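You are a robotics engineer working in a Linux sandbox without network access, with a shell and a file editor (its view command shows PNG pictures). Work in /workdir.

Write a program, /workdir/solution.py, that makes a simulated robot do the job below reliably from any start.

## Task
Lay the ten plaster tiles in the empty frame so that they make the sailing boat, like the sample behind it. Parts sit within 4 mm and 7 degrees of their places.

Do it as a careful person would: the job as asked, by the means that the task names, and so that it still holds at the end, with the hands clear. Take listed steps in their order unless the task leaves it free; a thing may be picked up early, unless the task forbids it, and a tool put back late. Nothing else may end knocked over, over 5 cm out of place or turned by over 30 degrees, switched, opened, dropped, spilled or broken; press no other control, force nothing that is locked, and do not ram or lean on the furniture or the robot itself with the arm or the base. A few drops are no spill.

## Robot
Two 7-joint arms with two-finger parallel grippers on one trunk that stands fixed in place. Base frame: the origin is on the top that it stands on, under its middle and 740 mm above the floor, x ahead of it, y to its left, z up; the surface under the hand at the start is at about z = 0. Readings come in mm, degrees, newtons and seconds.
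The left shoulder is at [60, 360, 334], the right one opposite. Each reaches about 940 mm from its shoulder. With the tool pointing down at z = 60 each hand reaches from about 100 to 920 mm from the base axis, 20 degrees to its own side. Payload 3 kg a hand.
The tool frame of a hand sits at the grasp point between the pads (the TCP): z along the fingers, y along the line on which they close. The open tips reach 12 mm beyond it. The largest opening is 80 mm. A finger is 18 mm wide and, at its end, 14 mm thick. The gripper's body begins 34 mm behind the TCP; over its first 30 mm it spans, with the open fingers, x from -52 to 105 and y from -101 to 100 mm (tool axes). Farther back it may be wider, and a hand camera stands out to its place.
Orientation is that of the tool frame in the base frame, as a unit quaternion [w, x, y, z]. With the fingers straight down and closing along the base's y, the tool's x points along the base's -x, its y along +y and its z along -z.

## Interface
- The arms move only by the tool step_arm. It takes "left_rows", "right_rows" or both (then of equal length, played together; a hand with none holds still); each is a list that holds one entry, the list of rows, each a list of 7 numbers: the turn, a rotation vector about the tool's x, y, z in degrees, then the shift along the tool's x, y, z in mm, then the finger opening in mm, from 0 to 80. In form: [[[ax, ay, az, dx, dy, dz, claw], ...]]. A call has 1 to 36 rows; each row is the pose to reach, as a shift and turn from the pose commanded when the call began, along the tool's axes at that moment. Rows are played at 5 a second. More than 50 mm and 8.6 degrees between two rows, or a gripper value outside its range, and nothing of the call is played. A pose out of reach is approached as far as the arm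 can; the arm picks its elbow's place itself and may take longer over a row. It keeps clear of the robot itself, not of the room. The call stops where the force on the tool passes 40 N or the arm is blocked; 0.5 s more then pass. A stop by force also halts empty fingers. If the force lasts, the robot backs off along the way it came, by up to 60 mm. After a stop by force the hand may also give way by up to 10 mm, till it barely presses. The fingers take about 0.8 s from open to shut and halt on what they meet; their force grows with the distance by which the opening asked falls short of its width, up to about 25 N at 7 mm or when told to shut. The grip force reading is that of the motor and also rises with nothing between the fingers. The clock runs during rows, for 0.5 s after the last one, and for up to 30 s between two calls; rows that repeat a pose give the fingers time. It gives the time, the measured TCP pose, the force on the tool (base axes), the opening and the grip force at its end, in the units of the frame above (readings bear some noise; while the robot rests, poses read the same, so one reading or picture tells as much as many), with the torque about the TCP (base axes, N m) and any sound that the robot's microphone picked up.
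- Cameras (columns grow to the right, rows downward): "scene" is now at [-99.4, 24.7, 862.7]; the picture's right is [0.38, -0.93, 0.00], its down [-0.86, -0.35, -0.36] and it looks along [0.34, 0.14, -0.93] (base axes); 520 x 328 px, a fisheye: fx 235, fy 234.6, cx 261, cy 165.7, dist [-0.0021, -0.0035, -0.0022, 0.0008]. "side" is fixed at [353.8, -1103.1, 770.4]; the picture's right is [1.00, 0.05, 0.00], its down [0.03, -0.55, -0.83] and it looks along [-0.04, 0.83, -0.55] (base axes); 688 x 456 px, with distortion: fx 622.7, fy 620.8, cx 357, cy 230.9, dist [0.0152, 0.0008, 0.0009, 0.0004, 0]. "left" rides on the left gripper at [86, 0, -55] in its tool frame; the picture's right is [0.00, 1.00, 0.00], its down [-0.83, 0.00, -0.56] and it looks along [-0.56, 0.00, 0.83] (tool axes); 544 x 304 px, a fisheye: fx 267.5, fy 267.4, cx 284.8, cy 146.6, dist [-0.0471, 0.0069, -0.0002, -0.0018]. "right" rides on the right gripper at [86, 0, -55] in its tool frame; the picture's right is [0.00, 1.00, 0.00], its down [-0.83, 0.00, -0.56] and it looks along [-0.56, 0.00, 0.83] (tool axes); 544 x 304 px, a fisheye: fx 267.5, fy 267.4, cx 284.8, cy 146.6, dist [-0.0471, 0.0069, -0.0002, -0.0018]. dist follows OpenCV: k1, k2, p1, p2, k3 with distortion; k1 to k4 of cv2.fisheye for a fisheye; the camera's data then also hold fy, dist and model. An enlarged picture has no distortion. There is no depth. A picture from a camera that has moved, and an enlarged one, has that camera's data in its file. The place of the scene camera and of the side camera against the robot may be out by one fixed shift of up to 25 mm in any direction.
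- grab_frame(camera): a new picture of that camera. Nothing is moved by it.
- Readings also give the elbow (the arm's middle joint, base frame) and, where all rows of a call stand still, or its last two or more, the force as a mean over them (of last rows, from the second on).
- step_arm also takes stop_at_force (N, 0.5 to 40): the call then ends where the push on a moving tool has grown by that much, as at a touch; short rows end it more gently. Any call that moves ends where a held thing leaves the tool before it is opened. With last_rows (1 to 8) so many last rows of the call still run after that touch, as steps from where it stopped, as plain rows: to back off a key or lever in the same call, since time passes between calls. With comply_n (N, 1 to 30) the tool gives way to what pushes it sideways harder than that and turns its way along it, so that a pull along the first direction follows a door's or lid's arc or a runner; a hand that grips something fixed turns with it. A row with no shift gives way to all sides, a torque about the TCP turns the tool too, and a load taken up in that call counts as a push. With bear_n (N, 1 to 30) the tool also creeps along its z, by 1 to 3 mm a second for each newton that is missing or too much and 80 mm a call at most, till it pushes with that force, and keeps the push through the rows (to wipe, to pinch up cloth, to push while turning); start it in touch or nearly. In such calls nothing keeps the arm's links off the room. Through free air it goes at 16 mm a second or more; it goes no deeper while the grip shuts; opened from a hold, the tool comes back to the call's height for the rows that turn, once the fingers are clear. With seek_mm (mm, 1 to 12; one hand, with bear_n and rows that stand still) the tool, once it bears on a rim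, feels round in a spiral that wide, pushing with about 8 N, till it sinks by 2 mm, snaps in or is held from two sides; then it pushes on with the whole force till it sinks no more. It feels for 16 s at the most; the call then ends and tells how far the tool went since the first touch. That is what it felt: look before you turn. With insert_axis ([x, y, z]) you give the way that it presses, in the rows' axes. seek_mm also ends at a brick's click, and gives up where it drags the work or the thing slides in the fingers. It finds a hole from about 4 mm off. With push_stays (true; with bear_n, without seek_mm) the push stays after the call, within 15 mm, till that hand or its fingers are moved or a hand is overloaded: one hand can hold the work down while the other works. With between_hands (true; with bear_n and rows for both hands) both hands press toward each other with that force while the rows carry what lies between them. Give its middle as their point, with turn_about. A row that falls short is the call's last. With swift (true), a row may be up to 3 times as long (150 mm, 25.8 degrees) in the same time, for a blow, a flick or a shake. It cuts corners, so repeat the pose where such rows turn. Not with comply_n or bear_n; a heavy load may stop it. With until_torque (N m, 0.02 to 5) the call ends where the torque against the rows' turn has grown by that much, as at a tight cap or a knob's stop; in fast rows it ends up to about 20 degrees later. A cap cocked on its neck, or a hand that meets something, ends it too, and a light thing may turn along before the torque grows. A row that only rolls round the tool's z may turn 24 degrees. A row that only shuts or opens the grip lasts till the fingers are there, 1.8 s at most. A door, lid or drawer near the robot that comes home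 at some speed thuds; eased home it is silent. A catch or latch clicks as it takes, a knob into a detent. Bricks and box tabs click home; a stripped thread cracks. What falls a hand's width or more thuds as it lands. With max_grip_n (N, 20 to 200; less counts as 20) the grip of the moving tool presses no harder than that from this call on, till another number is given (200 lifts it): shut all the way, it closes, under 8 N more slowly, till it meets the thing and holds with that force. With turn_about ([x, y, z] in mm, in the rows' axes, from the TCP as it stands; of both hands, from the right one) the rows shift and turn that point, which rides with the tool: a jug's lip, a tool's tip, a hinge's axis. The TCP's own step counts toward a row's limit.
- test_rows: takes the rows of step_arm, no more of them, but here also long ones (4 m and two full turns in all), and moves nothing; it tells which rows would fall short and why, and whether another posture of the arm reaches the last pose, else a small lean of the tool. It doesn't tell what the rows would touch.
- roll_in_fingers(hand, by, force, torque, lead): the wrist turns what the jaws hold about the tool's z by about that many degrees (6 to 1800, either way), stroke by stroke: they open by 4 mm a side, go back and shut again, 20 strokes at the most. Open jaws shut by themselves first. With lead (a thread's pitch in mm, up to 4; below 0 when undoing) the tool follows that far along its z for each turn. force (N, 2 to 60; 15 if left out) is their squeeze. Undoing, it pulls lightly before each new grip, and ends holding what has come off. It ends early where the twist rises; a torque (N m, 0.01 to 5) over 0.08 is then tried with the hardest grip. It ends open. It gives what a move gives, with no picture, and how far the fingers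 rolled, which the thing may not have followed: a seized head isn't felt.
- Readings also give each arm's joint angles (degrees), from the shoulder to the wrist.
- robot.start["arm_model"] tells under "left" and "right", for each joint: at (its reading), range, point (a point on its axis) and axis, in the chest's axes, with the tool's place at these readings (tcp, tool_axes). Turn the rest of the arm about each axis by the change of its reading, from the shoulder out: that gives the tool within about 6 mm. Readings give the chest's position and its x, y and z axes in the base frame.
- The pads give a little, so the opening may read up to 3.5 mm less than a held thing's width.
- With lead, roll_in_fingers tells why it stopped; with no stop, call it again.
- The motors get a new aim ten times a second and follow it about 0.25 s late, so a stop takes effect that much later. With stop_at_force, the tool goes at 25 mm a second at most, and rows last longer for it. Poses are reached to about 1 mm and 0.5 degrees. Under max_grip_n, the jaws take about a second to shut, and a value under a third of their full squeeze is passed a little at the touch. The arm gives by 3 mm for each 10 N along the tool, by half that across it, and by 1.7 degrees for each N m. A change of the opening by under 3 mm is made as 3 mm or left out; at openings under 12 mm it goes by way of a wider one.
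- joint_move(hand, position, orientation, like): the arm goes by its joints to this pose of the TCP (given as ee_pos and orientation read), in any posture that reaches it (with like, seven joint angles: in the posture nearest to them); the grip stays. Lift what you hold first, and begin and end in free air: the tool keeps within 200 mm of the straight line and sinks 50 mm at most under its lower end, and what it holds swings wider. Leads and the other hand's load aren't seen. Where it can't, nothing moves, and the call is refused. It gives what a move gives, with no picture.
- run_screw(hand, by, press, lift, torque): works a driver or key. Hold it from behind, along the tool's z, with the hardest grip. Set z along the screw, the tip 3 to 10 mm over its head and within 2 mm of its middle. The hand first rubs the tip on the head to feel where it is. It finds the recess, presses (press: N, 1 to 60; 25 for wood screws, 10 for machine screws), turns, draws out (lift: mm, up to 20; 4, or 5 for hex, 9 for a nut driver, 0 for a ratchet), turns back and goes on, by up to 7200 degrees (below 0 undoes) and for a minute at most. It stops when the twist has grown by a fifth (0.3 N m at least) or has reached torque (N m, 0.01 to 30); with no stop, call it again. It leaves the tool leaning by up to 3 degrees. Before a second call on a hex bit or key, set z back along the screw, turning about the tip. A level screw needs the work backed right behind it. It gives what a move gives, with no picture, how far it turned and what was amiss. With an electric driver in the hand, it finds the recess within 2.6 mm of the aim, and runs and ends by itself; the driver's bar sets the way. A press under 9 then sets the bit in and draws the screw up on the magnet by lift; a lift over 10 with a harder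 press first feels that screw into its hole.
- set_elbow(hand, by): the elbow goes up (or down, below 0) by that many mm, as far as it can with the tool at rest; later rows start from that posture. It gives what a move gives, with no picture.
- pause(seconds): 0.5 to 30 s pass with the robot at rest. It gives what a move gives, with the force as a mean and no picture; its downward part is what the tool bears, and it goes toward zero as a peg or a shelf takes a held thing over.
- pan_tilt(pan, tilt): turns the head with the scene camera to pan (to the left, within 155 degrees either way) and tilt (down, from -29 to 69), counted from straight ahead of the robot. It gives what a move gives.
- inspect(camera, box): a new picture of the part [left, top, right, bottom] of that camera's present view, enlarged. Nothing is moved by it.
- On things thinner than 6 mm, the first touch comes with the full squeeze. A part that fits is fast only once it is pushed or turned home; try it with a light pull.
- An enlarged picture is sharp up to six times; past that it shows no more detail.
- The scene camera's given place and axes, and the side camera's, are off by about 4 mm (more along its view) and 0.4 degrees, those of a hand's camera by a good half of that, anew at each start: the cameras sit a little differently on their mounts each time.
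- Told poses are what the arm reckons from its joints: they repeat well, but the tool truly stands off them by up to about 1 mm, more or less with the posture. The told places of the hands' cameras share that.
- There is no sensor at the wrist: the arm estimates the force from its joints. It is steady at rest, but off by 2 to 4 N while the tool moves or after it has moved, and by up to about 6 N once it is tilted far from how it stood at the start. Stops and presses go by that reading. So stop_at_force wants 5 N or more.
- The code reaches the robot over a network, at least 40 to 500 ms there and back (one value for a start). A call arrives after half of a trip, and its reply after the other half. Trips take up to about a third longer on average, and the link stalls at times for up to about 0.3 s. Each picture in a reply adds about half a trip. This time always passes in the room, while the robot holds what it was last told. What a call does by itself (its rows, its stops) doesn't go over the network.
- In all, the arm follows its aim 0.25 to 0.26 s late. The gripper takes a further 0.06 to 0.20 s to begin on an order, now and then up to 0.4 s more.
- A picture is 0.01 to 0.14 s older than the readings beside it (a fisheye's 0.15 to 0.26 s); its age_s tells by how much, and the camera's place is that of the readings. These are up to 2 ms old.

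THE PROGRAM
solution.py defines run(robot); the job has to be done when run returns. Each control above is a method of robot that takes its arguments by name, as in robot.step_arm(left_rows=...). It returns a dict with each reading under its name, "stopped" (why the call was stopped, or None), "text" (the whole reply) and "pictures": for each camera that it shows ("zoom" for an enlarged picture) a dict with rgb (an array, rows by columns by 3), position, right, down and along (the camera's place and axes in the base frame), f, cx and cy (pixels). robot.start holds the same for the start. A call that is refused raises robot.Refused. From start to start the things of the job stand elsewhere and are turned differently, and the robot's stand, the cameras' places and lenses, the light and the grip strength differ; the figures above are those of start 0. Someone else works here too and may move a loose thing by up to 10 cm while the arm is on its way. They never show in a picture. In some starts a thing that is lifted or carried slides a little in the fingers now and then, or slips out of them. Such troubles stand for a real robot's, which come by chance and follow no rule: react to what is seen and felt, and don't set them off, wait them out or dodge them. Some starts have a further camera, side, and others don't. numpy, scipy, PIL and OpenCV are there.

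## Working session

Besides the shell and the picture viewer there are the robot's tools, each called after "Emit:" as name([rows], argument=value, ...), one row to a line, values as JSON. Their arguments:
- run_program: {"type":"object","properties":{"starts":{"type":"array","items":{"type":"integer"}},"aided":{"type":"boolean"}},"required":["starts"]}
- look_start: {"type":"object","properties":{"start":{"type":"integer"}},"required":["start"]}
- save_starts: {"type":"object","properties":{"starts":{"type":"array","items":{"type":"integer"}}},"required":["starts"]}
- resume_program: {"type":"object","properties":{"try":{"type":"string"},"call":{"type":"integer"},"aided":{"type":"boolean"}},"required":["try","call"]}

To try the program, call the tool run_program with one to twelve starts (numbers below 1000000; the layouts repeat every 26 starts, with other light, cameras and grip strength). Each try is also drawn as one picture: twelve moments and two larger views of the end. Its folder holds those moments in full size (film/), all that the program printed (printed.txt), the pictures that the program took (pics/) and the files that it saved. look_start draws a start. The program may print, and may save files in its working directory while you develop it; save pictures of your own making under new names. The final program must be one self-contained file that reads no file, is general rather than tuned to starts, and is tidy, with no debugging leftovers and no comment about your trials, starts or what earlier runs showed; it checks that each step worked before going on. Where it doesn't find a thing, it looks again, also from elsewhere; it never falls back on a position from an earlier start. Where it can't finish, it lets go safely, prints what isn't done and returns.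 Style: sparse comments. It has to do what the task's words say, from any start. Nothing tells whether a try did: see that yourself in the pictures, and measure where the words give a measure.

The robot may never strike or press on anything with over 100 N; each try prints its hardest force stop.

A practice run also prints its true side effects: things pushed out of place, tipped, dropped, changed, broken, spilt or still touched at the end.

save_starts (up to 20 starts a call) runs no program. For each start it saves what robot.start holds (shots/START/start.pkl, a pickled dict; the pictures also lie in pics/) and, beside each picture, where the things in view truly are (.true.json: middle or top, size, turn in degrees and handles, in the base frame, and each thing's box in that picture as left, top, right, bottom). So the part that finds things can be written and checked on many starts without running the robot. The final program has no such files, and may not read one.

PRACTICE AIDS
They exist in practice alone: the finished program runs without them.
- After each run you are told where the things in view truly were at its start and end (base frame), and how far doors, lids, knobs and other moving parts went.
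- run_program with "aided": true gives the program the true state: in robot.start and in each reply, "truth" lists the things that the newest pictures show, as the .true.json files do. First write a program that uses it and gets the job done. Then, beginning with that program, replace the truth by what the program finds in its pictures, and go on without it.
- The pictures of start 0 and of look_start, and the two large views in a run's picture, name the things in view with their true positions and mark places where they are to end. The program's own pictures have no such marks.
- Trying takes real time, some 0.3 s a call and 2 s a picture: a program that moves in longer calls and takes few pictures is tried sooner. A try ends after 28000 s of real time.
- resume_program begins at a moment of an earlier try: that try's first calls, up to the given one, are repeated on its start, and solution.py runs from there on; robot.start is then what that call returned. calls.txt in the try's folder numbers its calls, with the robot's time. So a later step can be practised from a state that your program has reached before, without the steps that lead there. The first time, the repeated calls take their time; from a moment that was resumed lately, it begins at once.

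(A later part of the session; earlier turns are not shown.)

```bash
cd /workdir; cat > tab.py <<'E'
import json,glob,pickle
for s in range(26):
    T={}
    for f in glob.glob(f'shots/{s}/pics/*.true.json'):
        d=json.load(open(f))
        for t in d['things']:
            T[(t['name'],tuple(t['centre']))]=t
        for k in d:
            if k not in('things','time_s'): print('EXTRA',k,d[k])
    st=pickle.load(open(f'shots/{s}/start.pkl','rb'))
    print('==',s,list(st['pictures']),st['left_ee_pos'],st['right_ee_pos'],st['head pan, tilt'],st['chest position'])
    for k,t in sorted(T.items(),key=lambda kv:(kv[0][0],kv[1]['size'])):
        if 'brush' in t['name']: continue
        print('  ',t['name'],t['centre'],t['size'],t['yaw'],t['tilt'],{a:b for a,b in t.items() if a not in('name','centre','size','yaw','tilt','box','foot_top_z')} or '')
E
python3 tab.py
```

```text
== 0 ['scene', 'right', 'left', 'side'] [554.1, 79.5, 284.0] [561.5, -358.1, 254.8] [22.2, 68.8] [-0.2, 0.2, 334.1]
   hull tile [239.0, -244.0, 12.0] [108.0, 29.0, 24.0] 85.0 0 
   plaque frame [257.0, -16.0, 12.0] [202.0, 160.0, 24.0] -104.0 0 
   sail tile [396.0, 190.0, 12.0] [47.0, 64.0, 24.0] -76.0 0 
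   sail tile [341.0, -221.0, 12.0] [60.0, 67.0, 24.0] 167.0 0 
   sample plaque [521.0, -29.0, 93.0] [202.0, 132.0, 185.0] -86.0 0 
   sea tile [339.0, 313.0, 12.0] [85.0, 27.0, 24.0] 108.0 0 
   sea tile [449.0, -249.0, 12.0] [95.0, 30.0, 24.0] -77.0 0 
   sky tile [250.0, -362.0, 12.0] [56.0, 40.0, 24.0] -50.0 0 
   sky tile [261.0, 186.0, 12.0] [73.0, 68.0, 24.0] -12.0 0 
   sky tile [496.0, 193.0, 12.0] [88.0, 35.0, 24.0] -51.0 0 
   wave tile [88.0, 202.0, 12.0] [44.0, 27.0, 24.0] -25.0 0 
   wave tile [374.0, -351.0, 12.0] [45.0, 28.0, 24.0] -26.0 0 
== 1 ['scene', 'right', 'left', 'side'] [552.1, 382.6, 259.3] [545.5, -126.4, 280.5] [30.0, 68.8] [0.0, -0.0, 333.9]
   hull tile [191.0, -132.0, 12.0] [108.0, 29.0, 24.0] 116.0 0 
   paint box [690.0, 500.0, 8.0] [165.0, 134.0, 16.0] -86.0 0 
   plaque frame [297.0, 67.0, 12.0] [202.0, 160.0, 24.0] -100.0 0 
   sail tile [347.0, 290.0, 12.0] [47.0, 64.0, 24.0] -145.0 0 
   sail tile [357.0, -108.0, 12.0] [60.0, 67.0, 24.0] 47.0 0 
   sample plaque [548.0, 168.0, 93.0] [202.0, 132.0, 185.0] -62.0 0 
   sea tile [344.0, 409.0, 12.0] [85.0, 27.0, 24.0] -84.0 0 
   sea tile [467.0, -140.0, 12.0] [95.0, 30.0, 24.0] 92.0 0 
   sky tile [192.0, -247.0, 12.0] [56.0, 40.0, 24.0] 54.0 0 
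   sky tile [197.0, 234.0, 12.0] [73.0, 68.0, 24.0] 178.0 0 
   sky tile [484.0, 365.0, 12.0] [88.0, 35.0, 24.0] -102.0 0 
   wave tile [223.0, 402.0, 12.0] [44.0, 27.0, 24.0] -27.0 0 
   wave tile [423.0, -232.0, 12.0] [45.0, 28.0, 24.0] 142.0 0 
== 2 ['scene', 'right', 'left', 'side'] [568.6, 100.1, 317.4] [478.6, -366.0, 281.3] [-23.1, 61.4] [-0.0, 0.1, 334.1]
   hull tile [148.0, -229.0, 12.0] [108.0, 29.0, 24.0] 106.0 0 
   plaque frame [250.0, -32.0, 12.0] [202.0, 160.0, 24.0] -15.0 0 
   sail tile [506.0, 94.0, 12.0] [47.0, 64.0, 24.0] -144.0 0 
   sail tile [378.0, -218.0, 12.0] [60.0, 67.0, 24.0] -2.0 0 
   sample plaque [551.0, -85.0, 93.0] [202.0, 132.0, 185.0] -101.0 0 
   sea tile [333.0, 288.0, 12.0] [85.0, 27.0, 24.0] 70.0 0 
   sea tile [483.0, -264.0, 12.0] [95.0, 30.0, 24.0] 122.0 0 
   sky tile [231.0, -258.0, 12.0] [56.0, 40.0, 24.0] -55.0 0 
   sky tile [169.0, 141.0, 12.0] [73.0, 68.0, 24.0] 0.0 0 
   sky tile [524.0, 297.0, 12.0] [88.0, 35.0, 24.0] -116.0 0 
   wave tile [216.0, 278.0, 12.0] [44.0, 27.0, 24.0] -105.0 0 
   wave tile [336.0, -346.0, 12.0] [45.0, 28.0, 24.0] 149.0 0 
== 3 ['scene', 'right', 'left', 'side'] [543.1, 135.7, 266.2] [484.4, -353.1, 329.6] [25.1, 66.8] [0.1, -0.0, 334.0]
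   hull tile [114.0, -211.0, 12.0] [108.0, 29.0, 24.0] 118.0 0 
   plaque frame [277.0, -44.0, 12.0] [202.0, 160.0, 24.0] -100.0 0 
   sail tile [368.0, 130.0, 12.0] [47.0, 64.0, 24.0] -159.0 0 
   sail tile [357.0, -215.0, 12.0] [60.0, 67.0, 24.0] 84.0 0 
   sample plaque [562.0, -19.0, 93.0] [202.0, 132.0, 185.0] -82.0 0 
   sea tile [398.0, 349.0, 12.0] [85.0, 27.0, 24.0] 96.0 0 
   sea tile [445.0, -254.0, 12.0] [95.0, 30.0, 24.0] -111.0 0 
   sky tile [210.0, -290.0, 12.0] [56.0, 40.0, 24.0] -58.0 0 
   sky tile [266.0, 167.0, 12.0] [73.0, 68.0, 24.0] -9.0 0 
   sky tile [514.0, 258.0, 12.0] [88.0, 35.0, 24.0] -71.0 0 
   wave tile [130.0, 250.0, 12.0] [44.0, 27.0, 24.0] -120.0 0 
   wave tile [468.0, -358.0, 12.0] [45.0, 28.0, 24.0] 131.0 0 
== 4 ['scene', 'right', 'left', 'side'] [572.4, 339.8, 280.5] [586.7, -208.7, 293.2] [9.2, 58.5] [0.1, -0.0, 333.9]
   hull tile [134.0, -116.0, 12.0] [108.0, 29.0, 24.0] 47.0 0 
   plaque frame [301.0, 76.0, 12.0] [202.0, 160.0, 24.0] -76.0 0 
   sail tile [468.0, 197.0, 12.0] [47.0, 64.0, 24.0] -151.0 0 
   sail tile [311.0, -130.0, 12.0] [60.0, 67.0, 24.0] 79.0 0 
   sample plaque [546.0, 4.0, 93.0] [202.0, 132.0, 185.0] -97.0 0 
   sea tile [182.0, 309.0, 12.0] [85.0, 27.0, 24.0] 60.0 0 
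   sea tile [390.0, -135.0, 12.0] [95.0, 30.0, 24.0] -81.0 0 
   sky tile [175.0, -267.0, 12.0] [56.0, 40.0, 24.0] 152.0 0 
   sky tile [288.0, 260.0, 12.0] [73.0, 68.0, 24.0] 3.0 0 
   sky tile [459.0, 441.0, 12.0] [88.0, 35.0, 24.0] -167.0 0 
   wave tile [374.0, 318.0, 12.0] [44.0, 27.0, 24.0] -149.0 0 
   wave tile [275.0, -258.0, 12.0] [45.0, 28.0, 24.0] 166.0 0 
== 5 ['scene', 'right', 'left', 'side'] [630.8, 182.1, 263.1] [489.6, -375.7, 271.1] [-24.1, 50.1] [-0.1, -0.1, 334.0]
   hull tile [152.0, -246.0, 12.0] [108.0, 29.0, 24.0] 106.0 0 
   plaque frame [272.0, -29.0, 12.0] [202.0, 160.0, 24.0] 17.0 0 
   sail tile [408.0, 186.0, 12.0] [47.0, 64.0, 24.0] -88.0 0 
   sail tile [298.0, -202.0, 12.0] [60.0, 67.0, 24.0] 27.0 0 
   sample plaque [555.0, 114.0, 93.0] [202.0, 132.0, 185.0] -71.0 0 
   sea tile [308.0, 335.0, 12.0] [85.0, 27.0, 24.0] 112.0 0 
   sea tile [442.0, -196.0, 12.0] [95.0, 30.0, 24.0] -70.0 0 
   sky tile [223.0, -380.0, 12.0] [56.0, 40.0, 24.0] 58.0 0 
   sky tile [188.0, 177.0, 12.0] [73.0, 68.0, 24.0] 27.0 0 
   sky tile [409.0, 335.0, 12.0] [88.0, 35.0, 24.0] -93.0 0 
   wave tile [158.0, 278.0, 12.0] [44.0, 27.0, 24.0] -92.0 0 
   wave tile [300.0, -379.0, 12.0] [45.0, 28.0, 24.0] 140.0 0 
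== 6 ['scene', 'right', 'left', 'side'] [630.4, 173.3, 294.6] [455.9, -274.5, 330.9] [-11.8, 68.8] [-0.2, 0.0, 334.0]
   hull tile [229.0, -222.0, 12.0] [108.0, 29.0, 24.0] 93.0 0 
   paint box [690.0, 400.0, 8.0] [165.0, 134.0, 16.0] -86.0 0 
   plaque frame [257.0, -21.0, 12.0] [202.0, 160.0, 24.0] -143.0 0 
   sail tile [375.0, 192.0, 12.0] [47.0, 64.0, 24.0] -161.0 0 
   sail tile [323.0, -205.0, 12.0] [60.0, 67.0, 24.0] 73.0 0 
   sample plaque [568.0, 29.0, 93.0] [202.0, 132.0, 185.0] -102.0 0 
   sea tile [332.0, 327.0, 12.0] [85.0, 27.0, 24.0] 70.0 0 
   sea tile [510.0, -208.0, 12.0] [95.0, 30.0, 24.0] -65.0 0 
   sky tile [277.0, -361.0, 12.0] [56.0, 40.0, 24.0] 6.0 0 
   sky tile [226.0, 204.0, 12.0] [73.0, 68.0, 24.0] 11.0 0 
   sky tile [463.0, 266.0, 12.0] [88.0, 35.0, 24.0] -101.0 0 
   wave tile [150.0, 200.0, 12.0] [44.0, 27.0, 24.0] -78.0 0 
   wave tile [484.0, -305.0, 12.0] [45.0, 28.0, 24.0] 127.0 0 
== 7 ['scene', 'right', 'left', 'side'] [586.4, 25.8, 243.3] [494.8, -453.9, 282.5] [8.7, 64.6] [-0.2, 0.0, 334.1]
   hull tile [202.0, -291.0, 12.0] [108.0, 29.0, 24.0] 70.0 0 
   plaque frame [239.0, -95.0, 12.0] [202.0, 160.0, 24.0] 172.0 0 
   sail tile [320.0, 158.0, 12.0] [47.0, 64.0, 24.0] -167.0 0 
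   sail tile [303.0, -291.0, 12.0] [60.0, 67.0, 24.0] 74.0 0 
   sample plaque [522.0, -48.0, 93.0] [202.0, 132.0, 185.0] -95.0 0 
   sea tile [292.0, 263.0, 12.0] [85.0, 27.0, 24.0] 94.0 0 
   sea tile [418.0, -241.0, 12.0] [95.0, 30.0, 24.0] 80.0 0 
   sky tile [296.0, -418.0, 12.0] [56.0, 40.0, 24.0] -50.0 0 
   sky tile [134.0, 62.0, 12.0] [73.0, 68.0, 24.0] -4.0 0 
   sky tile [447.0, 280.0, 12.0] [88.0, 35.0, 24.0] 142.0 0 
   wave tile [203.0, 220.0, 12.0] [44.0, 27.0, 24.0] 64.0 0 
   wave tile [489.0, -311.0, 12.0] [45.0, 28.0, 24.0] -40.0 0 
== 8 ['scene', 'right', 'left', 'side'] [572.1, 390.5, 256.2] [515.7, -104.1, 262.2] [-17.0, 68.8] [0.2, 0.1, 333.8]
   hull tile [216.0, -166.0, 12.0] [108.0, 29.0, 24.0] 80.0 0 
   paint box [690.0, 500.0, 8.0] [165.0, 134.0, 16.0] -86.0 0 
   plaque frame [292.0, 78.0, 12.0] [202.0, 160.0, 24.0] -16.0 0 
   sail tile [386.0, 296.0, 12.0] [47.0, 64.0, 24.0] -92.0 0 
   sail tile [345.0, -85.0, 12.0] [60.0, 67.0, 24.0] 57.0 0 
   sample plaque [598.0, 85.0, 93.0] [202.0, 132.0, 185.0] -105.0 0 
   sea tile [331.0, 388.0, 12.0] [85.0, 27.0, 24.0] 92.0 0 
   sea tile [461.0, -98.0, 12.0] [95.0, 30.0, 24.0] -81.0 0 
   sky tile [155.0, -262.0, 12.0] [56.0, 40.0, 24.0] -1.0 0 
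   sky tile [222.0, 273.0, 12.0] [73.0, 68.0, 24.0] 4.0 0 
   sky tile [403.0, 433.0, 12.0] [88.0, 35.0, 24.0] -86.0 0 
   wave tile [264.0, 463.0, 12.0] [44.0, 27.0, 24.0] -145.0 0 
   wave tile [370.0, -211.0, 12.0] [45.0, 28.0, 24.0] 124.0 0 
== 9 ['scene', 'right', 'left', 'side'] [420.0, 484.3, 305.5] [598.5, 96.3, 329.8] [25.5, 64.6] [0.1, 0.0, 333.8]
   hull tile [144.0, 30.0, 12.0] [108.0, 29.0, 24.0] 86.0 0 
   paint box [690.0, 600.0, 8.0] [165.0, 134.0, 16.0] -86.0 0 
   plaque frame [288.0, 188.0, 12.0] [202.0, 160.0, 24.0] -76.0 0 
   sail tile [496.0, 318.0, 12.0] [47.0, 64.0, 24.0] -173.0 0 
   sail tile [257.0, -53.0, 12.0] [60.0, 67.0, 24.0] -103.0 0 
   sample plaque [547.0, 85.0, 93.0] [202.0, 132.0, 185.0] -88.0 0 
   sea tile [420.0, 509.0, 12.0] [85.0, 27.0, 24.0] 67.0 0 
   sea tile [423.0, 59.0, 12.0] [95.0, 30.0, 24.0] 90.0 0 
   sky tile [151.0, -178.0, 12.0] [56.0, 40.0, 24.0] -6.0 0 
   sky tile [215.0, 392.0, 12.0] [73.0, 68.0, 24.0] -28.0 0 
   sky tile [506.0, 460.0, 12.0] [88.0, 35.0, 24.0] -112.0 0 
   wave tile [351.0, 564.0, 12.0] [44.0, 27.0, 24.0] -89.0 0 
   wave tile [338.0, -189.0, 12.0] [45.0, 28.0, 24.0] 128.0 0 
== 10 ['scene', 'right', 'left', 'side'] [555.5, 70.0, 284.7] [488.3, -495.2, 316.3] [2.5, 68.8] [-0.1, 0.1, 334.0]
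   hull tile [168.0, -258.0, 12.0] [108.0, 29.0, 24.0] 98.0 0 
   plaque frame [239.0, -75.0, 12.0] [202.0, 160.0, 24.0] 180.0 0 
   sail tile [435.0, 12.0, 12.0] [47.0, 64.0, 24.0] -104.0 0 
   sail tile [271.0, -224.0, 12.0] [60.0, 67.0, 24.0] 70.0 0 
   sample plaque [588.0, -127.0, 93.0] [202.0, 132.0, 185.0] -100.0 0 
   sea tile [391.0, 294.0, 12.0] [85.0, 27.0, 24.0] 62.0 0 
   sea tile [454.0, -304.0, 12.0] [95.0, 30.0, 24.0] 68.0 0 
   sky tile [241.0, -404.0, 12.0] [56.0, 40.0, 24.0] -38.0 0 
   sky tile [302.0, 120.0, 12.0] [73.0, 68.0, 24.0] -13.0 0 
   sky tile [514.0, 135.0, 12.0] [88.0, 35.0, 24.0] -100.0 0 
   wave tile [244.0, 272.0, 12.0] [44.0, 27.0, 24.0] -176.0 0 
   wave tile [371.0, -414.0, 12.0] [45.0, 28.0, 24.0] -94.0 0 
== 11 ['scene', 'right', 'left', 'side'] [494.7, 296.9, 289.1] [572.4, -180.0, 303.6] [30.9, 50.3] [-0.1, -0.0, 334.1]
   hull tile [196.0, -132.0, 12.0] [108.0, 29.0, 24.0] 70.0 0 
   plaque frame [256.0, 57.0, 12.0] [202.0, 160.0, 24.0] -169.0 0 
   sail tile [322.0, 309.0, 12.0] [47.0, 64.0, 24.0] 98.0 0 
   sail tile [300.0, -157.0, 12.0] [60.0, 67.0, 24.0] 141.0 0 
   sample plaque [533.0, 136.0, 93.0] [202.0, 132.0, 185.0] -98.0 0 
   sea tile [321.0, 418.0, 12.0] [85.0, 27.0, 24.0] 88.0 0 
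   sea tile [411.0, -168.0, 12.0] [95.0, 30.0, 24.0] -99.0 0 
   sky tile [209.0, -295.0, 12.0] [56.0, 40.0, 24.0] 122.0 0 
   sky tile [224.0, 263.0, 12.0] [73.0, 68.0, 24.0] 15.0 0 
   sky tile [517.0, 320.0, 12.0] [88.0, 35.0, 24.0] -86.0 0 
   wave tile [254.0, 410.0, 12.0] [44.0, 27.0, 24.0] -176.0 0 
   wave tile [291.0, -272.0, 12.0] [45.0, 28.0, 24.0] 98.0 0 
== 12 ['scene', 'right', 'left', 'side'] [543.7, 352.5, 291.0] [662.2, -183.5, 340.2] [19.7, 68.8] [-0.0, -0.1, 334.0]
   hull tile [164.0, -118.0, 12.0] [108.0, 29.0, 24.0] 83.0 0 
   paint box [690.0, 500.0, 8.0] [165.0, 134.0, 16.0] -86.0 0 
   plaque frame [330.0, 79.0, 12.0] [202.0, 160.0, 24.0] -4.0 0 
   sail tile [364.0, 246.0, 12.0] [47.0, 64.0, 24.0] -51.0 0 
   sail tile [279.0, -84.0, 12.0] [60.0, 67.0, 24.0] 22.0 0 
   sea tile [393.0, 446.0, 12.0] [85.0, 27.0, 24.0] 59.0 0 
   sea tile [390.0, -81.0, 12.0] [95.0, 30.0, 24.0] -73.0 0 
   sky tile [201.0, -251.0, 12.0] [56.0, 40.0, 24.0] -48.0 0 
   sky tile [197.0, 236.0, 12.0] [73.0, 68.0, 24.0] 19.0 0 
   sky tile [485.0, 426.0, 12.0] [88.0, 35.0, 24.0] 118.0 0 
   wave tile [261.0, 325.0, 12.0] [44.0, 27.0, 24.0] 36.0 0 
   wave tile [284.0, -188.0, 12.0] [45.0, 28.0, 24.0] 141.0 0 
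== 13 ['scene', 'right', 'left', 'side'] [501.0, 420.3, 338.2] [519.0, -103.1, 247.5] [11.4, 56.8] [0.1, 0.0, 334.0]
   hull tile [222.0, -171.0, 12.0] [108.0, 29.0, 24.0] 78.0 0 
   plaque frame [276.0, 108.0, 12.0] [202.0, 160.0, 24.0] -80.0 0 
   sail tile [448.0, 338.0, 12.0] [47.0, 64.0, 24.0] 151.0 0 
   sail tile [330.0, -143.0, 12.0] [60.0, 67.0, 24.0] 24.0 0 
   sample plaque [572.0, 158.0, 93.0] [202.0, 132.0, 185.0] -118.0 0 
   sea tile [325.0, 443.0, 12.0] [85.0, 27.0, 24.0] 86.0 0 
   sea tile [503.0, -58.0, 12.0] [95.0, 30.0, 24.0] -81.0 0 
   sky tile [241.0, -315.0, 12.0] [56.0, 40.0, 24.0] 8.0 0 
   sky tile [227.0, 311.0, 12.0] [73.0, 68.0, 24.0] -54.0 0 
   sky tile [413.0, 483.0, 12.0] [88.0, 35.0, 24.0] 52.0 0 
   wave tile [255.0, 449.0, 12.0] [44.0, 27.0, 24.0] -91.0 0 
   wave tile [489.0, -169.0, 12.0] [45.0, 28.0, 24.0] 93.0 0 
== 14 ['scene', 'right', 'left', 'side'] [539.9, 206.3, 324.8] [629.0, -255.0, 259.0] [15.9, 68.8] [0.1, 0.0, 333.8]
   hull tile [186.0, -186.0, 12.0] [108.0, 29.0, 24.0] 107.0 0 
   plaque frame [288.0, 57.0, 12.0] [202.0, 160.0, 24.0] 168.0 0 
   sail tile [475.0, 188.0, 12.0] [47.0, 64.0, 24.0] -166.0 0 
   sail tile [330.0, -148.0, 12.0] [60.0, 67.0, 24.0] -8.0 0 
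   sea tile [356.0, 378.0, 12.0] [85.0, 27.0, 24.0] 98.0 0 
   sea tile [429.0, -181.0, 12.0] [95.0, 30.0, 24.0] -94.0 0 
   sky tile [226.0, -322.0, 12.0] [56.0, 40.0, 24.0] -158.0 0 
   sky tile [177.0, 239.0, 12.0] [73.0, 68.0, 24.0] -4.0 0 
   sky tile [510.0, 292.0, 12.0] [88.0, 35.0, 24.0] -107.0 0 
   tall glass [688.0, -389.0, 75.0] [64.0, 62.0, 150.0] -90.0 0 
   wave tile [230.0, 345.0, 12.0] [44.0, 27.0, 24.0] 88.0 0 
   wave tile [401.0, -306.0, 12.0] [45.0, 28.0, 24.0] 109.0 0 
== 15 ['scene', 'right', 'left', 'side'] [515.1, -8.3, 309.6] [420.0, -419.8, 351.2] [23.6, 65.1] [-0.2, -0.1, 333.9]
   hull tile [138.0, -224.0, 12.0] [108.0, 29.0, 24.0] 57.0 0 
   plaque frame [327.0, -81.0, 12.0] [202.0, 160.0, 24.0] 54.0 0 
   sail tile [301.0, 132.0, 12.0] [47.0, 64.0, 24.0] -137.0 0 
   sail tile [269.0, -286.0, 12.0] [60.0, 67.0, 24.0] 30.0 0 
   sample plaque [569.0, 46.0, 93.0] [202.0, 132.0, 185.0] -68.0 0 
   sea tile [336.0, 231.0, 12.0] [85.0, 27.0, 24.0] 87.0 0 
   sea tile [441.0, -282.0, 12.0] [95.0, 30.0, 24.0] -123.0 0 
   sky tile [270.0, -386.0, 12.0] [56.0, 40.0, 24.0] -98.0 0 
   sky tile [135.0, 87.0, 12.0] [73.0, 68.0, 24.0] -11.0 0 
   sky tile [394.0, 247.0, 12.0] [88.0, 35.0, 24.0] -92.0 0 
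   wave tile [161.0, 262.0, 12.0] [44.0, 27.0, 24.0] 139.0 0 
   wave tile [437.0, -375.0, 12.0] [45.0, 28.0, 24.0] -80.0 0 
== 16 ['scene', 'right', 'left', 'side'] [532.1, 57.0, 307.7] [420.6, -306.8, 283.8] [9.1, 49.0] [0.1, 0.1, 334.0]
   hull tile [216.0, -232.0, 12.0] [108.0, 29.0, 24.0] 70.0 0 
   plaque frame [264.0, -21.0, 12.0] [202.0, 160.0, 24.0] -153.0 0 
   sail tile [320.0, 162.0, 12.0] [47.0, 64.0, 24.0] -152.0 0 
   sail tile [364.0, -224.0, 12.0] [60.0, 67.0, 24.0] 86.0 0 
   sample plaque [571.0, 52.0, 93.0] [202.0, 132.0, 185.0] -100.0 0 
   sea tile [402.0, 285.0, 12.0] [85.0, 27.0, 24.0] 91.0 0 
   sea tile [515.0, -167.0, 12.0] [95.0, 30.0, 24.0] -80.0 0 
   sky tile [279.0, -409.0, 12.0] [56.0, 40.0, 24.0] 91.0 0 
   sky tile [222.0, 164.0, 12.0] [73.0, 68.0, 24.0] 4.0 0 
   sky tile [471.0, 319.0, 12.0] [88.0, 35.0, 24.0] -110.0 0 
   wave tile [108.0, 174.0, 12.0] [44.0, 27.0, 24.0] 31.0 0 
   wave tile [473.0, -334.0, 12.0] [45.0, 28.0, 24.0] 34.0 0 
== 17 ['scene', 'right', 'left', 'side'] [539.1, 306.0, 253.8] [551.7, -95.3, 277.8] [15.7, 67.6] [0.0, -0.3, 334.1]
   hull tile [161.0, -120.0, 12.0] [108.0, 29.0, 24.0] 64.0 0 
   paint box [690.0, 500.0, 8.0] [165.0, 134.0, 16.0] -86.0 0 
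   plaque frame [261.0, 68.0, 12.0] [202.0, 160.0, 24.0] 100.0 0 
   sail tile [375.0, 247.0, 12.0] [47.0, 64.0, 24.0] -167.0 0 
   sail tile [255.0, -183.0, 12.0] [60.0, 67.0, 24.0] 100.0 0 
   sample plaque [579.0, 104.0, 93.0] [202.0, 132.0, 185.0] -71.0 0 
   sea tile [432.0, 409.0, 12.0] [85.0, 27.0, 24.0] 74.0 0 
   sea tile [514.0, -105.0, 12.0] [95.0, 30.0, 24.0] -62.0 0 
   sky tile [152.0, -244.0, 12.0] [56.0, 40.0, 24.0] 95.0 0 
   sky tile [260.0, 273.0, 12.0] [73.0, 68.0, 24.0] -15.0 0 
   sky tile [359.0, 497.0, 12.0] [88.0, 35.0, 24.0] 0.0 0 
   wave tile [362.0, 408.0, 12.0] [44.0, 27.0, 24.0] -87.0 0 
   wave tile [339.0, -243.0, 12.0] [45.0, 28.0, 24.0] 124.0 0 
== 18 ['scene', 'right', 'left', 'side'] [535.5, 250.4, 340.7] [467.5, -214.4, 312.0] [0.4, 46.0] [0.1, -0.0, 334.1]
   hull tile [125.0, -76.0, 12.0] [108.0, 29.0, 24.0] 72.0 0 
   plaque frame [298.0, 19.0, 12.0] [202.0, 160.0, 24.0] -74.0 0 
   sail tile [384.0, 221.0, 12.0] [47.0, 64.0, 24.0] -170.0 0 
   sail tile [337.0, -215.0, 12.0] [60.0, 67.0, 24.0] -80.0 0 
   sample plaque [526.0, 65.0, 93.0] [202.0, 132.0, 185.0] -73.0 0 
   sea tile [323.0, 327.0, 12.0] [85.0, 27.0, 24.0] 90.0 0 
   sea tile [410.0, -178.0, 12.0] [95.0, 30.0, 24.0] -95.0 0 
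   sky tile [232.0, -254.0, 12.0] [56.0, 40.0, 24.0] -30.0 0 
   sky tile [243.0, 234.0, 12.0] [73.0, 68.0, 24.0] 63.0 0 
   sky tile [436.0, 327.0, 12.0] [88.0, 35.0, 24.0] -95.0 0 
   wave tile [314.0, 420.0, 12.0] [44.0, 27.0, 24.0] -90.0 0 
   wave tile [502.0, -195.0, 12.0] [45.0, 28.0, 24.0] 92.0 0 
== 19 ['scene', 'right', 'left', 'side'] [323.8, 460.7, 347.4] [573.4, 67.0, 347.8] [22.1, 68.8] [0.0, -0.0, 334.1]
   hull tile [203.0, -37.0, 12.0] [108.0, 29.0, 24.0] 72.0 0 
   plaque frame [296.0, 176.0, 12.0] [202.0, 160.0, 24.0] 158.0 0 
   sail tile [404.0, 392.0, 12.0] [47.0, 64.0, 24.0] -143.0 0 
   sail tile [302.0, -1.0, 12.0] [60.0, 67.0, 24.0] 124.0 0 
   sample plaque [591.0, 263.0, 93.0] [202.0, 132.0, 185.0] -121.0 0 
   sea tile [307.0, 481.0, 12.0] [85.0, 27.0, 24.0] 89.0 0 
   sea tile [408.0, -7.0, 12.0] [95.0, 30.0, 24.0] -117.0 0 
   sky tile [174.0, -146.0, 12.0] [56.0, 40.0, 24.0] -1.0 0 
   sky tile [216.0, 407.0, 12.0] [73.0, 68.0, 24.0] 39.0 0 
   sky tile [377.0, 570.0, 12.0] [88.0, 35.0, 24.0] 73.0 0 
   wave tile [303.0, 575.0, 12.0] [44.0, 27.0, 24.0] -138.0 0 
   wave tile [331.0, -126.0, 12.0] [45.0, 28.0, 24.0] 126.0 0 
== 20 ['scene', 'right', 'left', 'side'] [544.7, 386.3, 325.3] [554.6, -126.2, 345.1] [30.7, 68.0] [-0.0, 0.2, 333.9]
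   hull tile [107.0, -47.0, 12.0] [108.0, 29.0, 24.0] 92.0 0 
   plaque frame [260.0, 115.0, 12.0] [202.0, 160.0, 24.0] -103.0 0 
   sail tile [418.0, 277.0, 12.0] [47.0, 64.0, 24.0] -144.0 0 
   sail tile [220.0, -119.0, 12.0] [60.0, 67.0, 24.0] 72.0 0 
   sample plaque [542.0, 87.0, 93.0] [202.0, 132.0, 185.0] -65.0 0 
   sea tile [255.0, 470.0, 12.0] [85.0, 27.0, 24.0] 105.0 0 
   sea tile [344.0, -114.0, 12.0] [95.0, 30.0, 24.0] -70.0 0 
   sky tile [133.0, -237.0, 12.0] [56.0, 40.0, 24.0] 10.0 0 
   sky tile [232.0, 310.0, 12.0] [73.0, 68.0, 24.0] 107.0 0 
   sky tile [423.0, 425.0, 12.0] [88.0, 35.0, 24.0] 84.0 0 
   wave tile [319.0, 366.0, 12.0] [44.0, 27.0, 24.0] 144.0 0 
   wave tile [376.0, -252.0, 12.0] [45.0, 28.0, 24.0] 157.0 0 
== 21 ['scene', 'right', 'left', 'side'] [514.2, 28.3, 326.9] [502.5, -363.8, 308.2] [-11.8, 62.1] [0.1, -0.1, 333.9]
   hull tile [128.0, -173.0, 12.0] [108.0, 29.0, 24.0] 49.0 0 
   plaque frame [310.0, -12.0, 12.0] [202.0, 160.0, 24.0] -82.0 0 
   sail tile [463.0, 178.0, 12.0] [47.0, 64.0, 24.0] 166.0 0 
   sail tile [256.0, -250.0, 12.0] [60.0, 67.0, 24.0] 178.0 0 
   sample plaque [585.0, -82.0, 93.0] [202.0, 132.0, 185.0] -73.0 0 
   sea tile [284.0, 228.0, 12.0] [85.0, 27.0, 24.0] 57.0 0 
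   sea tile [419.0, -253.0, 12.0] [95.0, 30.0, 24.0] -79.0 0 
   sky tile [283.0, -401.0, 12.0] [56.0, 40.0, 24.0] -61.0 0 
   sky tile [147.0, 159.0, 12.0] [73.0, 68.0, 24.0] -19.0 0 
   sky tile [390.0, 358.0, 12.0] [88.0, 35.0, 24.0] 16.0 0 
   wave tile [168.0, 276.0, 12.0] [44.0, 27.0, 24.0] -131.0 0 
   wave tile [367.0, -365.0, 12.0] [45.0, 28.0, 24.0] 146.0 0 
== 22 ['scene', 'right', 'left', 'side'] [392.5, 494.9, 273.4] [524.6, 79.8, 262.1] [-8.9, 55.3] [0.2, -0.1, 333.9]
   hull tile [194.0, -57.0, 12.0] [108.0, 29.0, 24.0] 81.0 0 
   paint box [690.0, 600.0, 8.0] [165.0, 134.0, 16.0] -86.0 0 
   plaque frame [269.0, 150.0, 12.0] [202.0, 160.0, 24.0] -12.0 0 
   sail tile [401.0, 318.0, 12.0] [47.0, 64.0, 24.0] -148.0 0 
   sail tile [295.0, -9.0, 12.0] [60.0, 67.0, 24.0] 57.0 0 
   sample plaque [562.0, 59.0, 93.0] [202.0, 132.0, 185.0] -119.0 0 
   sea tile [352.0, 479.0, 12.0] [85.0, 27.0, 24.0] 87.0 0 
   sea tile [386.0, -58.0, 12.0] [95.0, 30.0, 24.0] -82.0 0 
   sky tile [173.0, -158.0, 12.0] [56.0, 40.0, 24.0] -24.0 0 
   sky tile [270.0, 405.0, 12.0] [73.0, 68.0, 24.0] 86.0 0 
   sky tile [512.0, 425.0, 12.0] [88.0, 35.0, 24.0] -72.0 0 
   wave tile [223.0, 559.0, 12.0] [44.0, 27.0, 24.0] -78.0 0 
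   wave tile [486.0, -120.0, 12.0] [45.0, 28.0, 24.0] 112.0 0 
== 23 ['scene', 'right', 'left', 'side'] [636.3, 164.8, 294.2] [505.2, -308.0, 289.7] [13.6, 54.2] [-0.2, 0.1, 334.1]
   hull tile [101.0, -142.0, 12.0] [108.0, 29.0, 24.0] 77.0 0 
   paint box [690.0, 400.0, 8.0] [165.0, 134.0, 16.0] -86.0 0 
   plaque frame [307.0, 7.0, 12.0] [202.0, 160.0, 24.0] 3.0 0 
   sail tile [319.0, 188.0, 12.0] [47.0, 64.0, 24.0] -168.0 0 
   sail tile [256.0, -213.0, 12.0] [60.0, 67.0, 24.0] 80.0 0 
   sample plaque [586.0, -38.0, 93.0] [202.0, 132.0, 185.0] -74.0 0 
   sea tile [313.0, 301.0, 12.0] [85.0, 27.0, 24.0] 74.0 0 
   sea tile [415.0, -270.0, 12.0] [95.0, 30.0, 24.0] -125.0 0 
   sky tile [280.0, -318.0, 12.0] [56.0, 40.0, 24.0] -46.0 0 
   sky tile [228.0, 204.0, 12.0] [73.0, 68.0, 24.0] 15.0 0 
   sky tile [448.0, 289.0, 12.0] [88.0, 35.0, 24.0] -98.0 0 
   tall glass [688.0, -489.0, 75.0] [64.0, 62.0, 150.0] -90.0 0 
   wave tile [248.0, 297.0, 12.0] [44.0, 27.0, 24.0] -116.0 0 
   wave tile [286.0, -394.0, 12.0] [45.0, 28.0, 24.0] 115.0 0 
== 24 ['scene', 'right', 'left', 'side'] [598.3, 209.3, 288.6] [497.2, -246.8, 270.0] [-5.3, 66.2] [-0.1, 0.0, 333.9]
   hull tile [183.0, -129.0, 12.0] [108.0, 29.0, 24.0] 80.0 0 
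   paint box [690.0, 450.0, 8.0] [165.0, 134.0, 16.0] -86.0 0 
   plaque frame [339.0, 22.0, 12.0] [202.0, 160.0, 24.0] -88.0 0 
   sail tile [457.0, 182.0, 12.0] [47.0, 64.0, 24.0] 134.0 0 
   sail tile [300.0, -151.0, 12.0] [60.0, 67.0, 24.0] 69.0 0 
   sample plaque [580.0, -45.0, 93.0] [202.0, 132.0, 185.0] -64.0 0 
   sea tile [356.0, 322.0, 12.0] [85.0, 27.0, 24.0] 32.0 0 
   sea tile [409.0, -186.0, 12.0] [95.0, 30.0, 24.0] 172.0 0 
   sky tile [185.0, -272.0, 12.0] [56.0, 40.0, 24.0] 122.0 0 
   sky tile [215.0, 244.0, 12.0] [73.0, 68.0, 24.0] 19.0 0 
   sky tile [478.0, 282.0, 12.0] [88.0, 35.0, 24.0] -89.0 0 
   tall glass [688.0, -439.0, 75.0] [64.0, 62.0, 150.0] -90.0 0 
   wave tile [261.0, 372.0, 12.0] [44.0, 27.0, 24.0] 99.0 0 
   wave tile [306.0, -296.0, 12.0] [45.0, 28.0, 24.0] 152.0 0 
== 25 ['scene', 'right', 'left', 'side'] [454.1, 256.8, 333.6] [599.7, -219.5, 343.3] [-23.6, 68.8] [0.1, 0.1, 334.1]
   hull tile [197.0, -33.0, 12.0] [108.0, 29.0, 24.0] 58.0 0 
   plaque frame [352.0, 95.0, 12.0] [202.0, 160.0, 24.0] -92.0 0 
   sail tile [377.0, 253.0, 12.0] [47.0, 64.0, 24.0] -167.0 0 
   sail tile [340.0, -171.0, 12.0] [60.0, 67.0, 24.0] 31.0 0 
   sample plaque [573.0, 145.0, 93.0] [202.0, 132.0, 185.0] -119.0 0 
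   sea tile [288.0, 310.0, 12.0] [85.0, 27.0, 24.0] 77.0 0 
   sea tile [504.0, -91.0, 12.0] [95.0, 30.0, 24.0] -58.0 0 
   sky tile [283.0, -316.0, 12.0] [56.0, 40.0, 24.0] -56.0 0 
   sky tile [136.0, 182.0, 12.0] [73.0, 68.0, 24.0] -121.0 0 
   sky tile [452.0, 387.0, 12.0] [88.0, 35.0, 24.0] -116.0 0 
   wave tile [377.0, 361.0, 12.0] [44.0, 27.0, 24.0] -77.0 0 
   wave tile [399.0, -306.0, 12.0] [45.0, 28.0, 24.0] 115.0 0 
```

```bash
cd /workdir; mkdir -p dev; cat > dev/base.py <<'E'
import numpy as np, cv2, pickle
from scipy.spatial.transform import Rotation as Rot

def quat_R(q): return Rot.from_quat([q[1],q[2],q[3],q[0]]).as_matrix()
DOWN=np.diag([-1.,1.,-1.])
def Rz(a): return Rot.from_euler('z',a,degrees=True).as_matrix()
def Ry(a): return Rot.from_euler('y',a,degrees=True).as_matrix()
CAM=np.array([86.,0,-55])
class Bot:
    def __init__(s,robot):
        s.r=robot; s.last=robot.start; s.n=0
        s.grip={'left':80,'right':80}
    def pose(s,h): return np.array(s.last[h+'_ee_pos'],float),quat_R(s.last[h+'_orientation'])
    def rows(s,h,p,R,g,step=45,turn=8):
        p0,R0=s.pose(h)
        d=R0.T@(np.array(p,float)-p0); rv=Rot.from_matrix(R0.T@R).as_rotvec(degrees=True)
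        n=int(max(1,np.ceil(np.linalg.norm(d)/step),np.ceil(np.linalg.norm(rv)/turn)))
        return [[*map(float,rv*k/n),*map(float,d*k/n),float(g)] for k in range(1,n+1)]
    def move(s,h,p,R,g=None,step=45,**kw):
        if g is not None: s.grip[h]=g
        rows=s.rows(h,p,R,s.grip[h],step)
        rows=(rows+[rows[-1]])[:36]
        s.last=s.r.step_arm(**{h+'_rows':[rows]},**kw)
        print('move',h,np.round(p,1),'->',s.last[h+'_ee_pos'],s.last['stopped'],list(s.last['pictures']),s.last['time'])
        return s.last
    def save(s,name,rep):
        pickle.dump(rep,open(name+'.pkl','wb'))
        for c,p in rep['pictures'].items():
            cv2.imwrite(f'{name}_{c}.png',p['rgb'][:,:,::-1])
    def look(s,h,target,dist,yaw=0,pitch=0,g=None):
        # camera axis through target; pitch 34 = camera straight down
        R=Rz(yaw)@Ry(pitch)@DOWN
        along=R@np.array([-0.56,0,0.83])
        return s.move(h,np.array(target)-along*dist-R@CAM,R,g)
E
cat dev/base.py > solution.py; cat >> solution.py <<'E'
def run(robot):
    b=Bot(robot)
    r=robot.inspect(camera='side',box=[280,140,520,300]); b.save('side1',r); print(r['text']); print({k:v for k,v in r['pictures']['zoom'].items() if k!='rgb'},r['pictures']['zoom']['rgb'].shape)
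    r=robot.inspect(camera='scene',box=[295,75,370,145]); b.save('scene1',r)
    print({k:v for k,v in r['pictures']['zoom'].items() if k!='rgb'},r['pictures']['zoom']['rgb'].shape)
    r=robot.inspect(camera='scene',box=[220,80,400,220]); b.save('scene2',r)
    print({k:v for k,v in r['pictures']['zoom'].items() if k!='rgb'},r['pictures']['zoom']['rgb'].shape)
    r=b.move('left',[330,-29,300],DOWN); print(r['text']); b.save('samp0',r)
    r=robot.grab_frame(camera='left'); b.save('samp1',r); print(r['text'])
    r=robot.inspect(camera='left',box=[185,30,385,200]); b.save('samp2',r)
    print({k:v for k,v in r['pictures']['zoom'].items() if k!='rgb'},r['pictures']['zoom']['rgb'].shape)
    r=b.look('left',[257,-16,0],300,0,34); b.save('fr0',r)
    r=robot.inspect(camera='left',box=[165,36,405,256]); b.save('fr1',r)
    print({k:v for k,v in r['pictures']['zoom'].items() if k!='rgb'},r['pictures']['zoom']['rgb'].shape)
    r=b.look('left',[330,230,0],400,0,34); b.save('tl0',r)
    r=robot.inspect(camera='left',box=[165,16,405,276]); b.save('tl1',r)
    r=b.look('right',[340,-290,0],350,0,34); b.save('tr0',r)
    r=robot.inspect(camera='right',box=[165,16,405,276]); b.save('tr1',r)
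E
```

```text
(no output)
```

Emit:
run_program(starts=[0], aided=true)

```text
start 0: the program ran to its end; ended at 9 s after 12 calls; force stops 0; side effects: none; picture: runs/004_start0/film.png
truly, at the start (base frame, mm): plaque frame middle [257.0, -16.0, 12.0], turned -104.0 degrees; sea tile middle [339.0, 313.0, 12.0], turned 108.0 degrees; sea tile middle [449.0, -249.0, 12.0], turned -77.0 degrees; wave tile middle [374.0, -351.0, 12.0], turned -26.0 degrees; wave tile middle [88.0, 202.0, 12.0], turned -25.0 degrees; hull tile middle [239.0, -244.0, 12.0], turned 85.0 degrees; sail tile middle [341.0, -221.0, 12.0], turned 167.0 degrees; sail tile middle [396.0, 190.0, 12.0], turned -76.0 degrees; sky tile middle [250.0, -362.0, 12.0], turned -50.0 degrees; sky tile middle [496.0, 193.0, 12.0], turned -51.0 degrees; sky tile middle [261.0, 186.0, 12.0], turned -12.0 degrees; art brush middle [703.0, -475.0, 125.0], turned 5.0 degrees; art brush middle [710.0, -485.0, 126.0], turned 8.0 degrees; art brush middle [695.0, -508.0, 126.0], turned -72.0 degrees; art brush middle [705.0, -502.0, 126.0], turned -41.0 degrees; sample plaque middle [521.0, -29.0, 93.0], turned -86.0 degrees
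truly, at the end (base frame, mm): plaque frame middle [257.0, -16.0, 12.0], turned -104.0 degrees; sea tile middle [339.0, 313.0, 12.0], turned 108.0 degrees; sea tile middle [449.0, -249.0, 12.0], turned -77.0 degrees; wave tile middle [374.0, -351.0, 12.0], turned -26.0 degrees; wave tile middle [88.0, 202.0, 12.0], turned -25.0 degrees; hull tile middle [239.0, -244.0, 12.0], turned 85.0 degrees; sail tile middle [341.0, -221.0, 12.0], turned 167.0 degrees; sail tile middle [396.0, 190.0, 12.0], turned -76.0 degrees; sky tile middle [250.0, -362.0, 12.0], turned -50.0 degrees; sky tile middle [496.0, 193.0, 12.0], turned -51.0 degrees; sky tile middle [261.0, 186.0, 12.0], turned -12.0 degrees; sample plaque middle [521.0, -29.0, 93.0], turned -86.0 degrees; art brush middle [703.0, -475.0, 125.0], turned 5.0 degrees; art brush middle [710.0, -485.0, 126.0], turned 8.0 degrees; art brush middle [695.0, -508.0, 126.0], turned -72.0 degrees; art brush middle [705.0, -502.0, 126.0], turned -41.0 degrees
2.82 times; it has an f, cx and cy of its own
{'position': array([  353.8, -1103.1,   770.4]), 'right': array([0.9986, 0.0533, 0.    ]), 'down': array([ 0.0294, -0.5508, -0.8341]), 'along': array([-0.0444,  0.8329, -0.5516]), 'f': 1754.6, 'cx': 223.1, 'cy': 256.9, 'age_s': 0.032} (452, 688, 3)
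{'position': array([-99.4,  24.7, 862.7]), 'right': array([ 0.3772, -0.9261,  0.    ]), 'down': array([-0.8632, -0.3516, -0.3624]), 'along': array([ 0.3356,  0.1367, -0.932 ]), 'f': 1351.4, 'cx': -197.9, 'cy': 619.1, 'age_s': 0.206} (520, 520, 3)
{'position': array([-99.4,  24.7, 862.7]), 'right': array([ 0.3772, -0.9261,  0.    ]), 'down': array([-0.8632, -0.3516, -0.3624]), 'along': array([ 0.3356,  0.1367, -0.932 ]), 'f': 579.8, 'cx': 107.0, 'cy': 309.2, 'age_s': 0.236} (520, 520, 3)
move left [330 -29 300] -> [329.4, -29.0, 299.4] None [] 2.4
time: 2.4
left_ee_pos: [329.4, -29.0, 299.4]
left_orientation: [0.0, -0.001, 1.0, 0.001]
left_contact_force: [0.8, 1.8, 1.0]
left_wrist_torque: [0.13, 0.05, 0.09]
left_finger_gap: 80.0
left_grip_force: 0.0
left_joint angles: [36.2, -11.0, 18.6, 135.5, 4.2, 55.1, 52.1]
left_elbow: [58.0, 329.2, 659.0]
right_ee_pos: [561.4, -358.1, 254.8]
right_orientation: [0.0, 0.0, 1.0, 0.0]
right_contact_force: [0.0, -0.2, 0.0]
right_wrist_torque: [-0.01, 0.02, 0.06]
right_finger_gap: 80.0
right_grip_force: 0.1
right_joint angles: [0.2, -2.2, 0.0, 133.5, 0.0, 48.7, 0.2]
right_elbow: [130.2, -360.1, 653.0]
left joints allow a turn about the tool's z of: [260.0, -70.0]
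chest position: [-0.2, 0.2, 334.1]
chest axes: [[1.0, 0.0, 0.0], [0.0, 1.0, 0.0], [0.0, 0.0, 1.0]]
head pan, tilt: [22.2, 68.8]
taken
{'position': array([244.6, -29.2, 354.4]), 'right': array([-1.6e-03,  1.0e+00,  7.0e-04]), 'down': array([0.8275, 0.0009, 0.5614]), 'along': array([ 0.5614,  0.0014, -0.8275]), 'f': 633.4, 'cx': 271.2, 'cy': 362.6, 'age_s': 0.236} (544, 544, 3)
move left [297.5 -16.  206.7] -> [297.9, -15.8, 207.3] None [] 4.4
{'position': array([258.4, -15.8, 300.9]), 'right': array([ 0.0023,  1.    , -0.001 ]), 'down': array([ 1.    , -0.0023,  0.0019]), 'along': array([ 0.0019, -0.001 , -1.    ]), 'f': 517.4, 'cx': 271.2, 'cy': 273.4, 'age_s': 0.246} (544, 544, 3)
move left [370.5 230.  306.8] -> [370.7, 230.1, 306.4] None [] 6.7
move right [ 380.5 -290.   256.7] -> [380.4, -290.2, 257.0] None [] 8.7
```

```bash
cd /workdir; ls -R runs/004_start0; cat runs/004_start0/calls.txt
```

```text
runs/004_start0:
calls.txt
film
film.png
fr0.pkl
fr1.pkl
fr1_zoom.png
pics
printed.txt
samp0.pkl
samp1.pkl
samp1_left.png
samp2.pkl
samp2_zoom.png
scene1.pkl
scene1_zoom.png
scene2.pkl
scene2_zoom.png
side1.pkl
side1_zoom.png
solution.py
tl0.pkl
tl1.pkl
tl1_zoom.png
tr0.pkl
tr1.pkl
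tr1_zoom.png

runs/004_start0/film:
00_0s.png
01_0s.png
02_0s.png
03_7s.png
04_7s.png
05_7s.png
06_7s.png
07_7s.png
08_7s.png
09_9s.png
10_9s.png
11_9s.png

runs/004_start0/pics:
000_left.json
000_left.png
000_right.json
000_right.png
000_scene.json
000_scene.png
000_side.json
000_side.png
001_zoom.json
001_zoom.png
002_zoom.json
002_zoom.png
003_zoom.json
003_zoom.png
005_left.json
005_left.png
006_zoom.json
006_zoom.png
008_zoom.json
008_zoom.png
011_zoom.json
011_zoom.png
013_zoom.json
013_zoom.png
1 0.1 s inspect
2 0.2 s inspect
3 0.3 s inspect
4 2.4 s step_arm
5 2.4 s grab_frame
6 2.5 s inspect
7 4.4 s step_arm
8 4.5 s inspect
9 6.7 s step_arm
10 6.9 s inspect
11 8.7 s step_arm
12 8.8 s inspect
```

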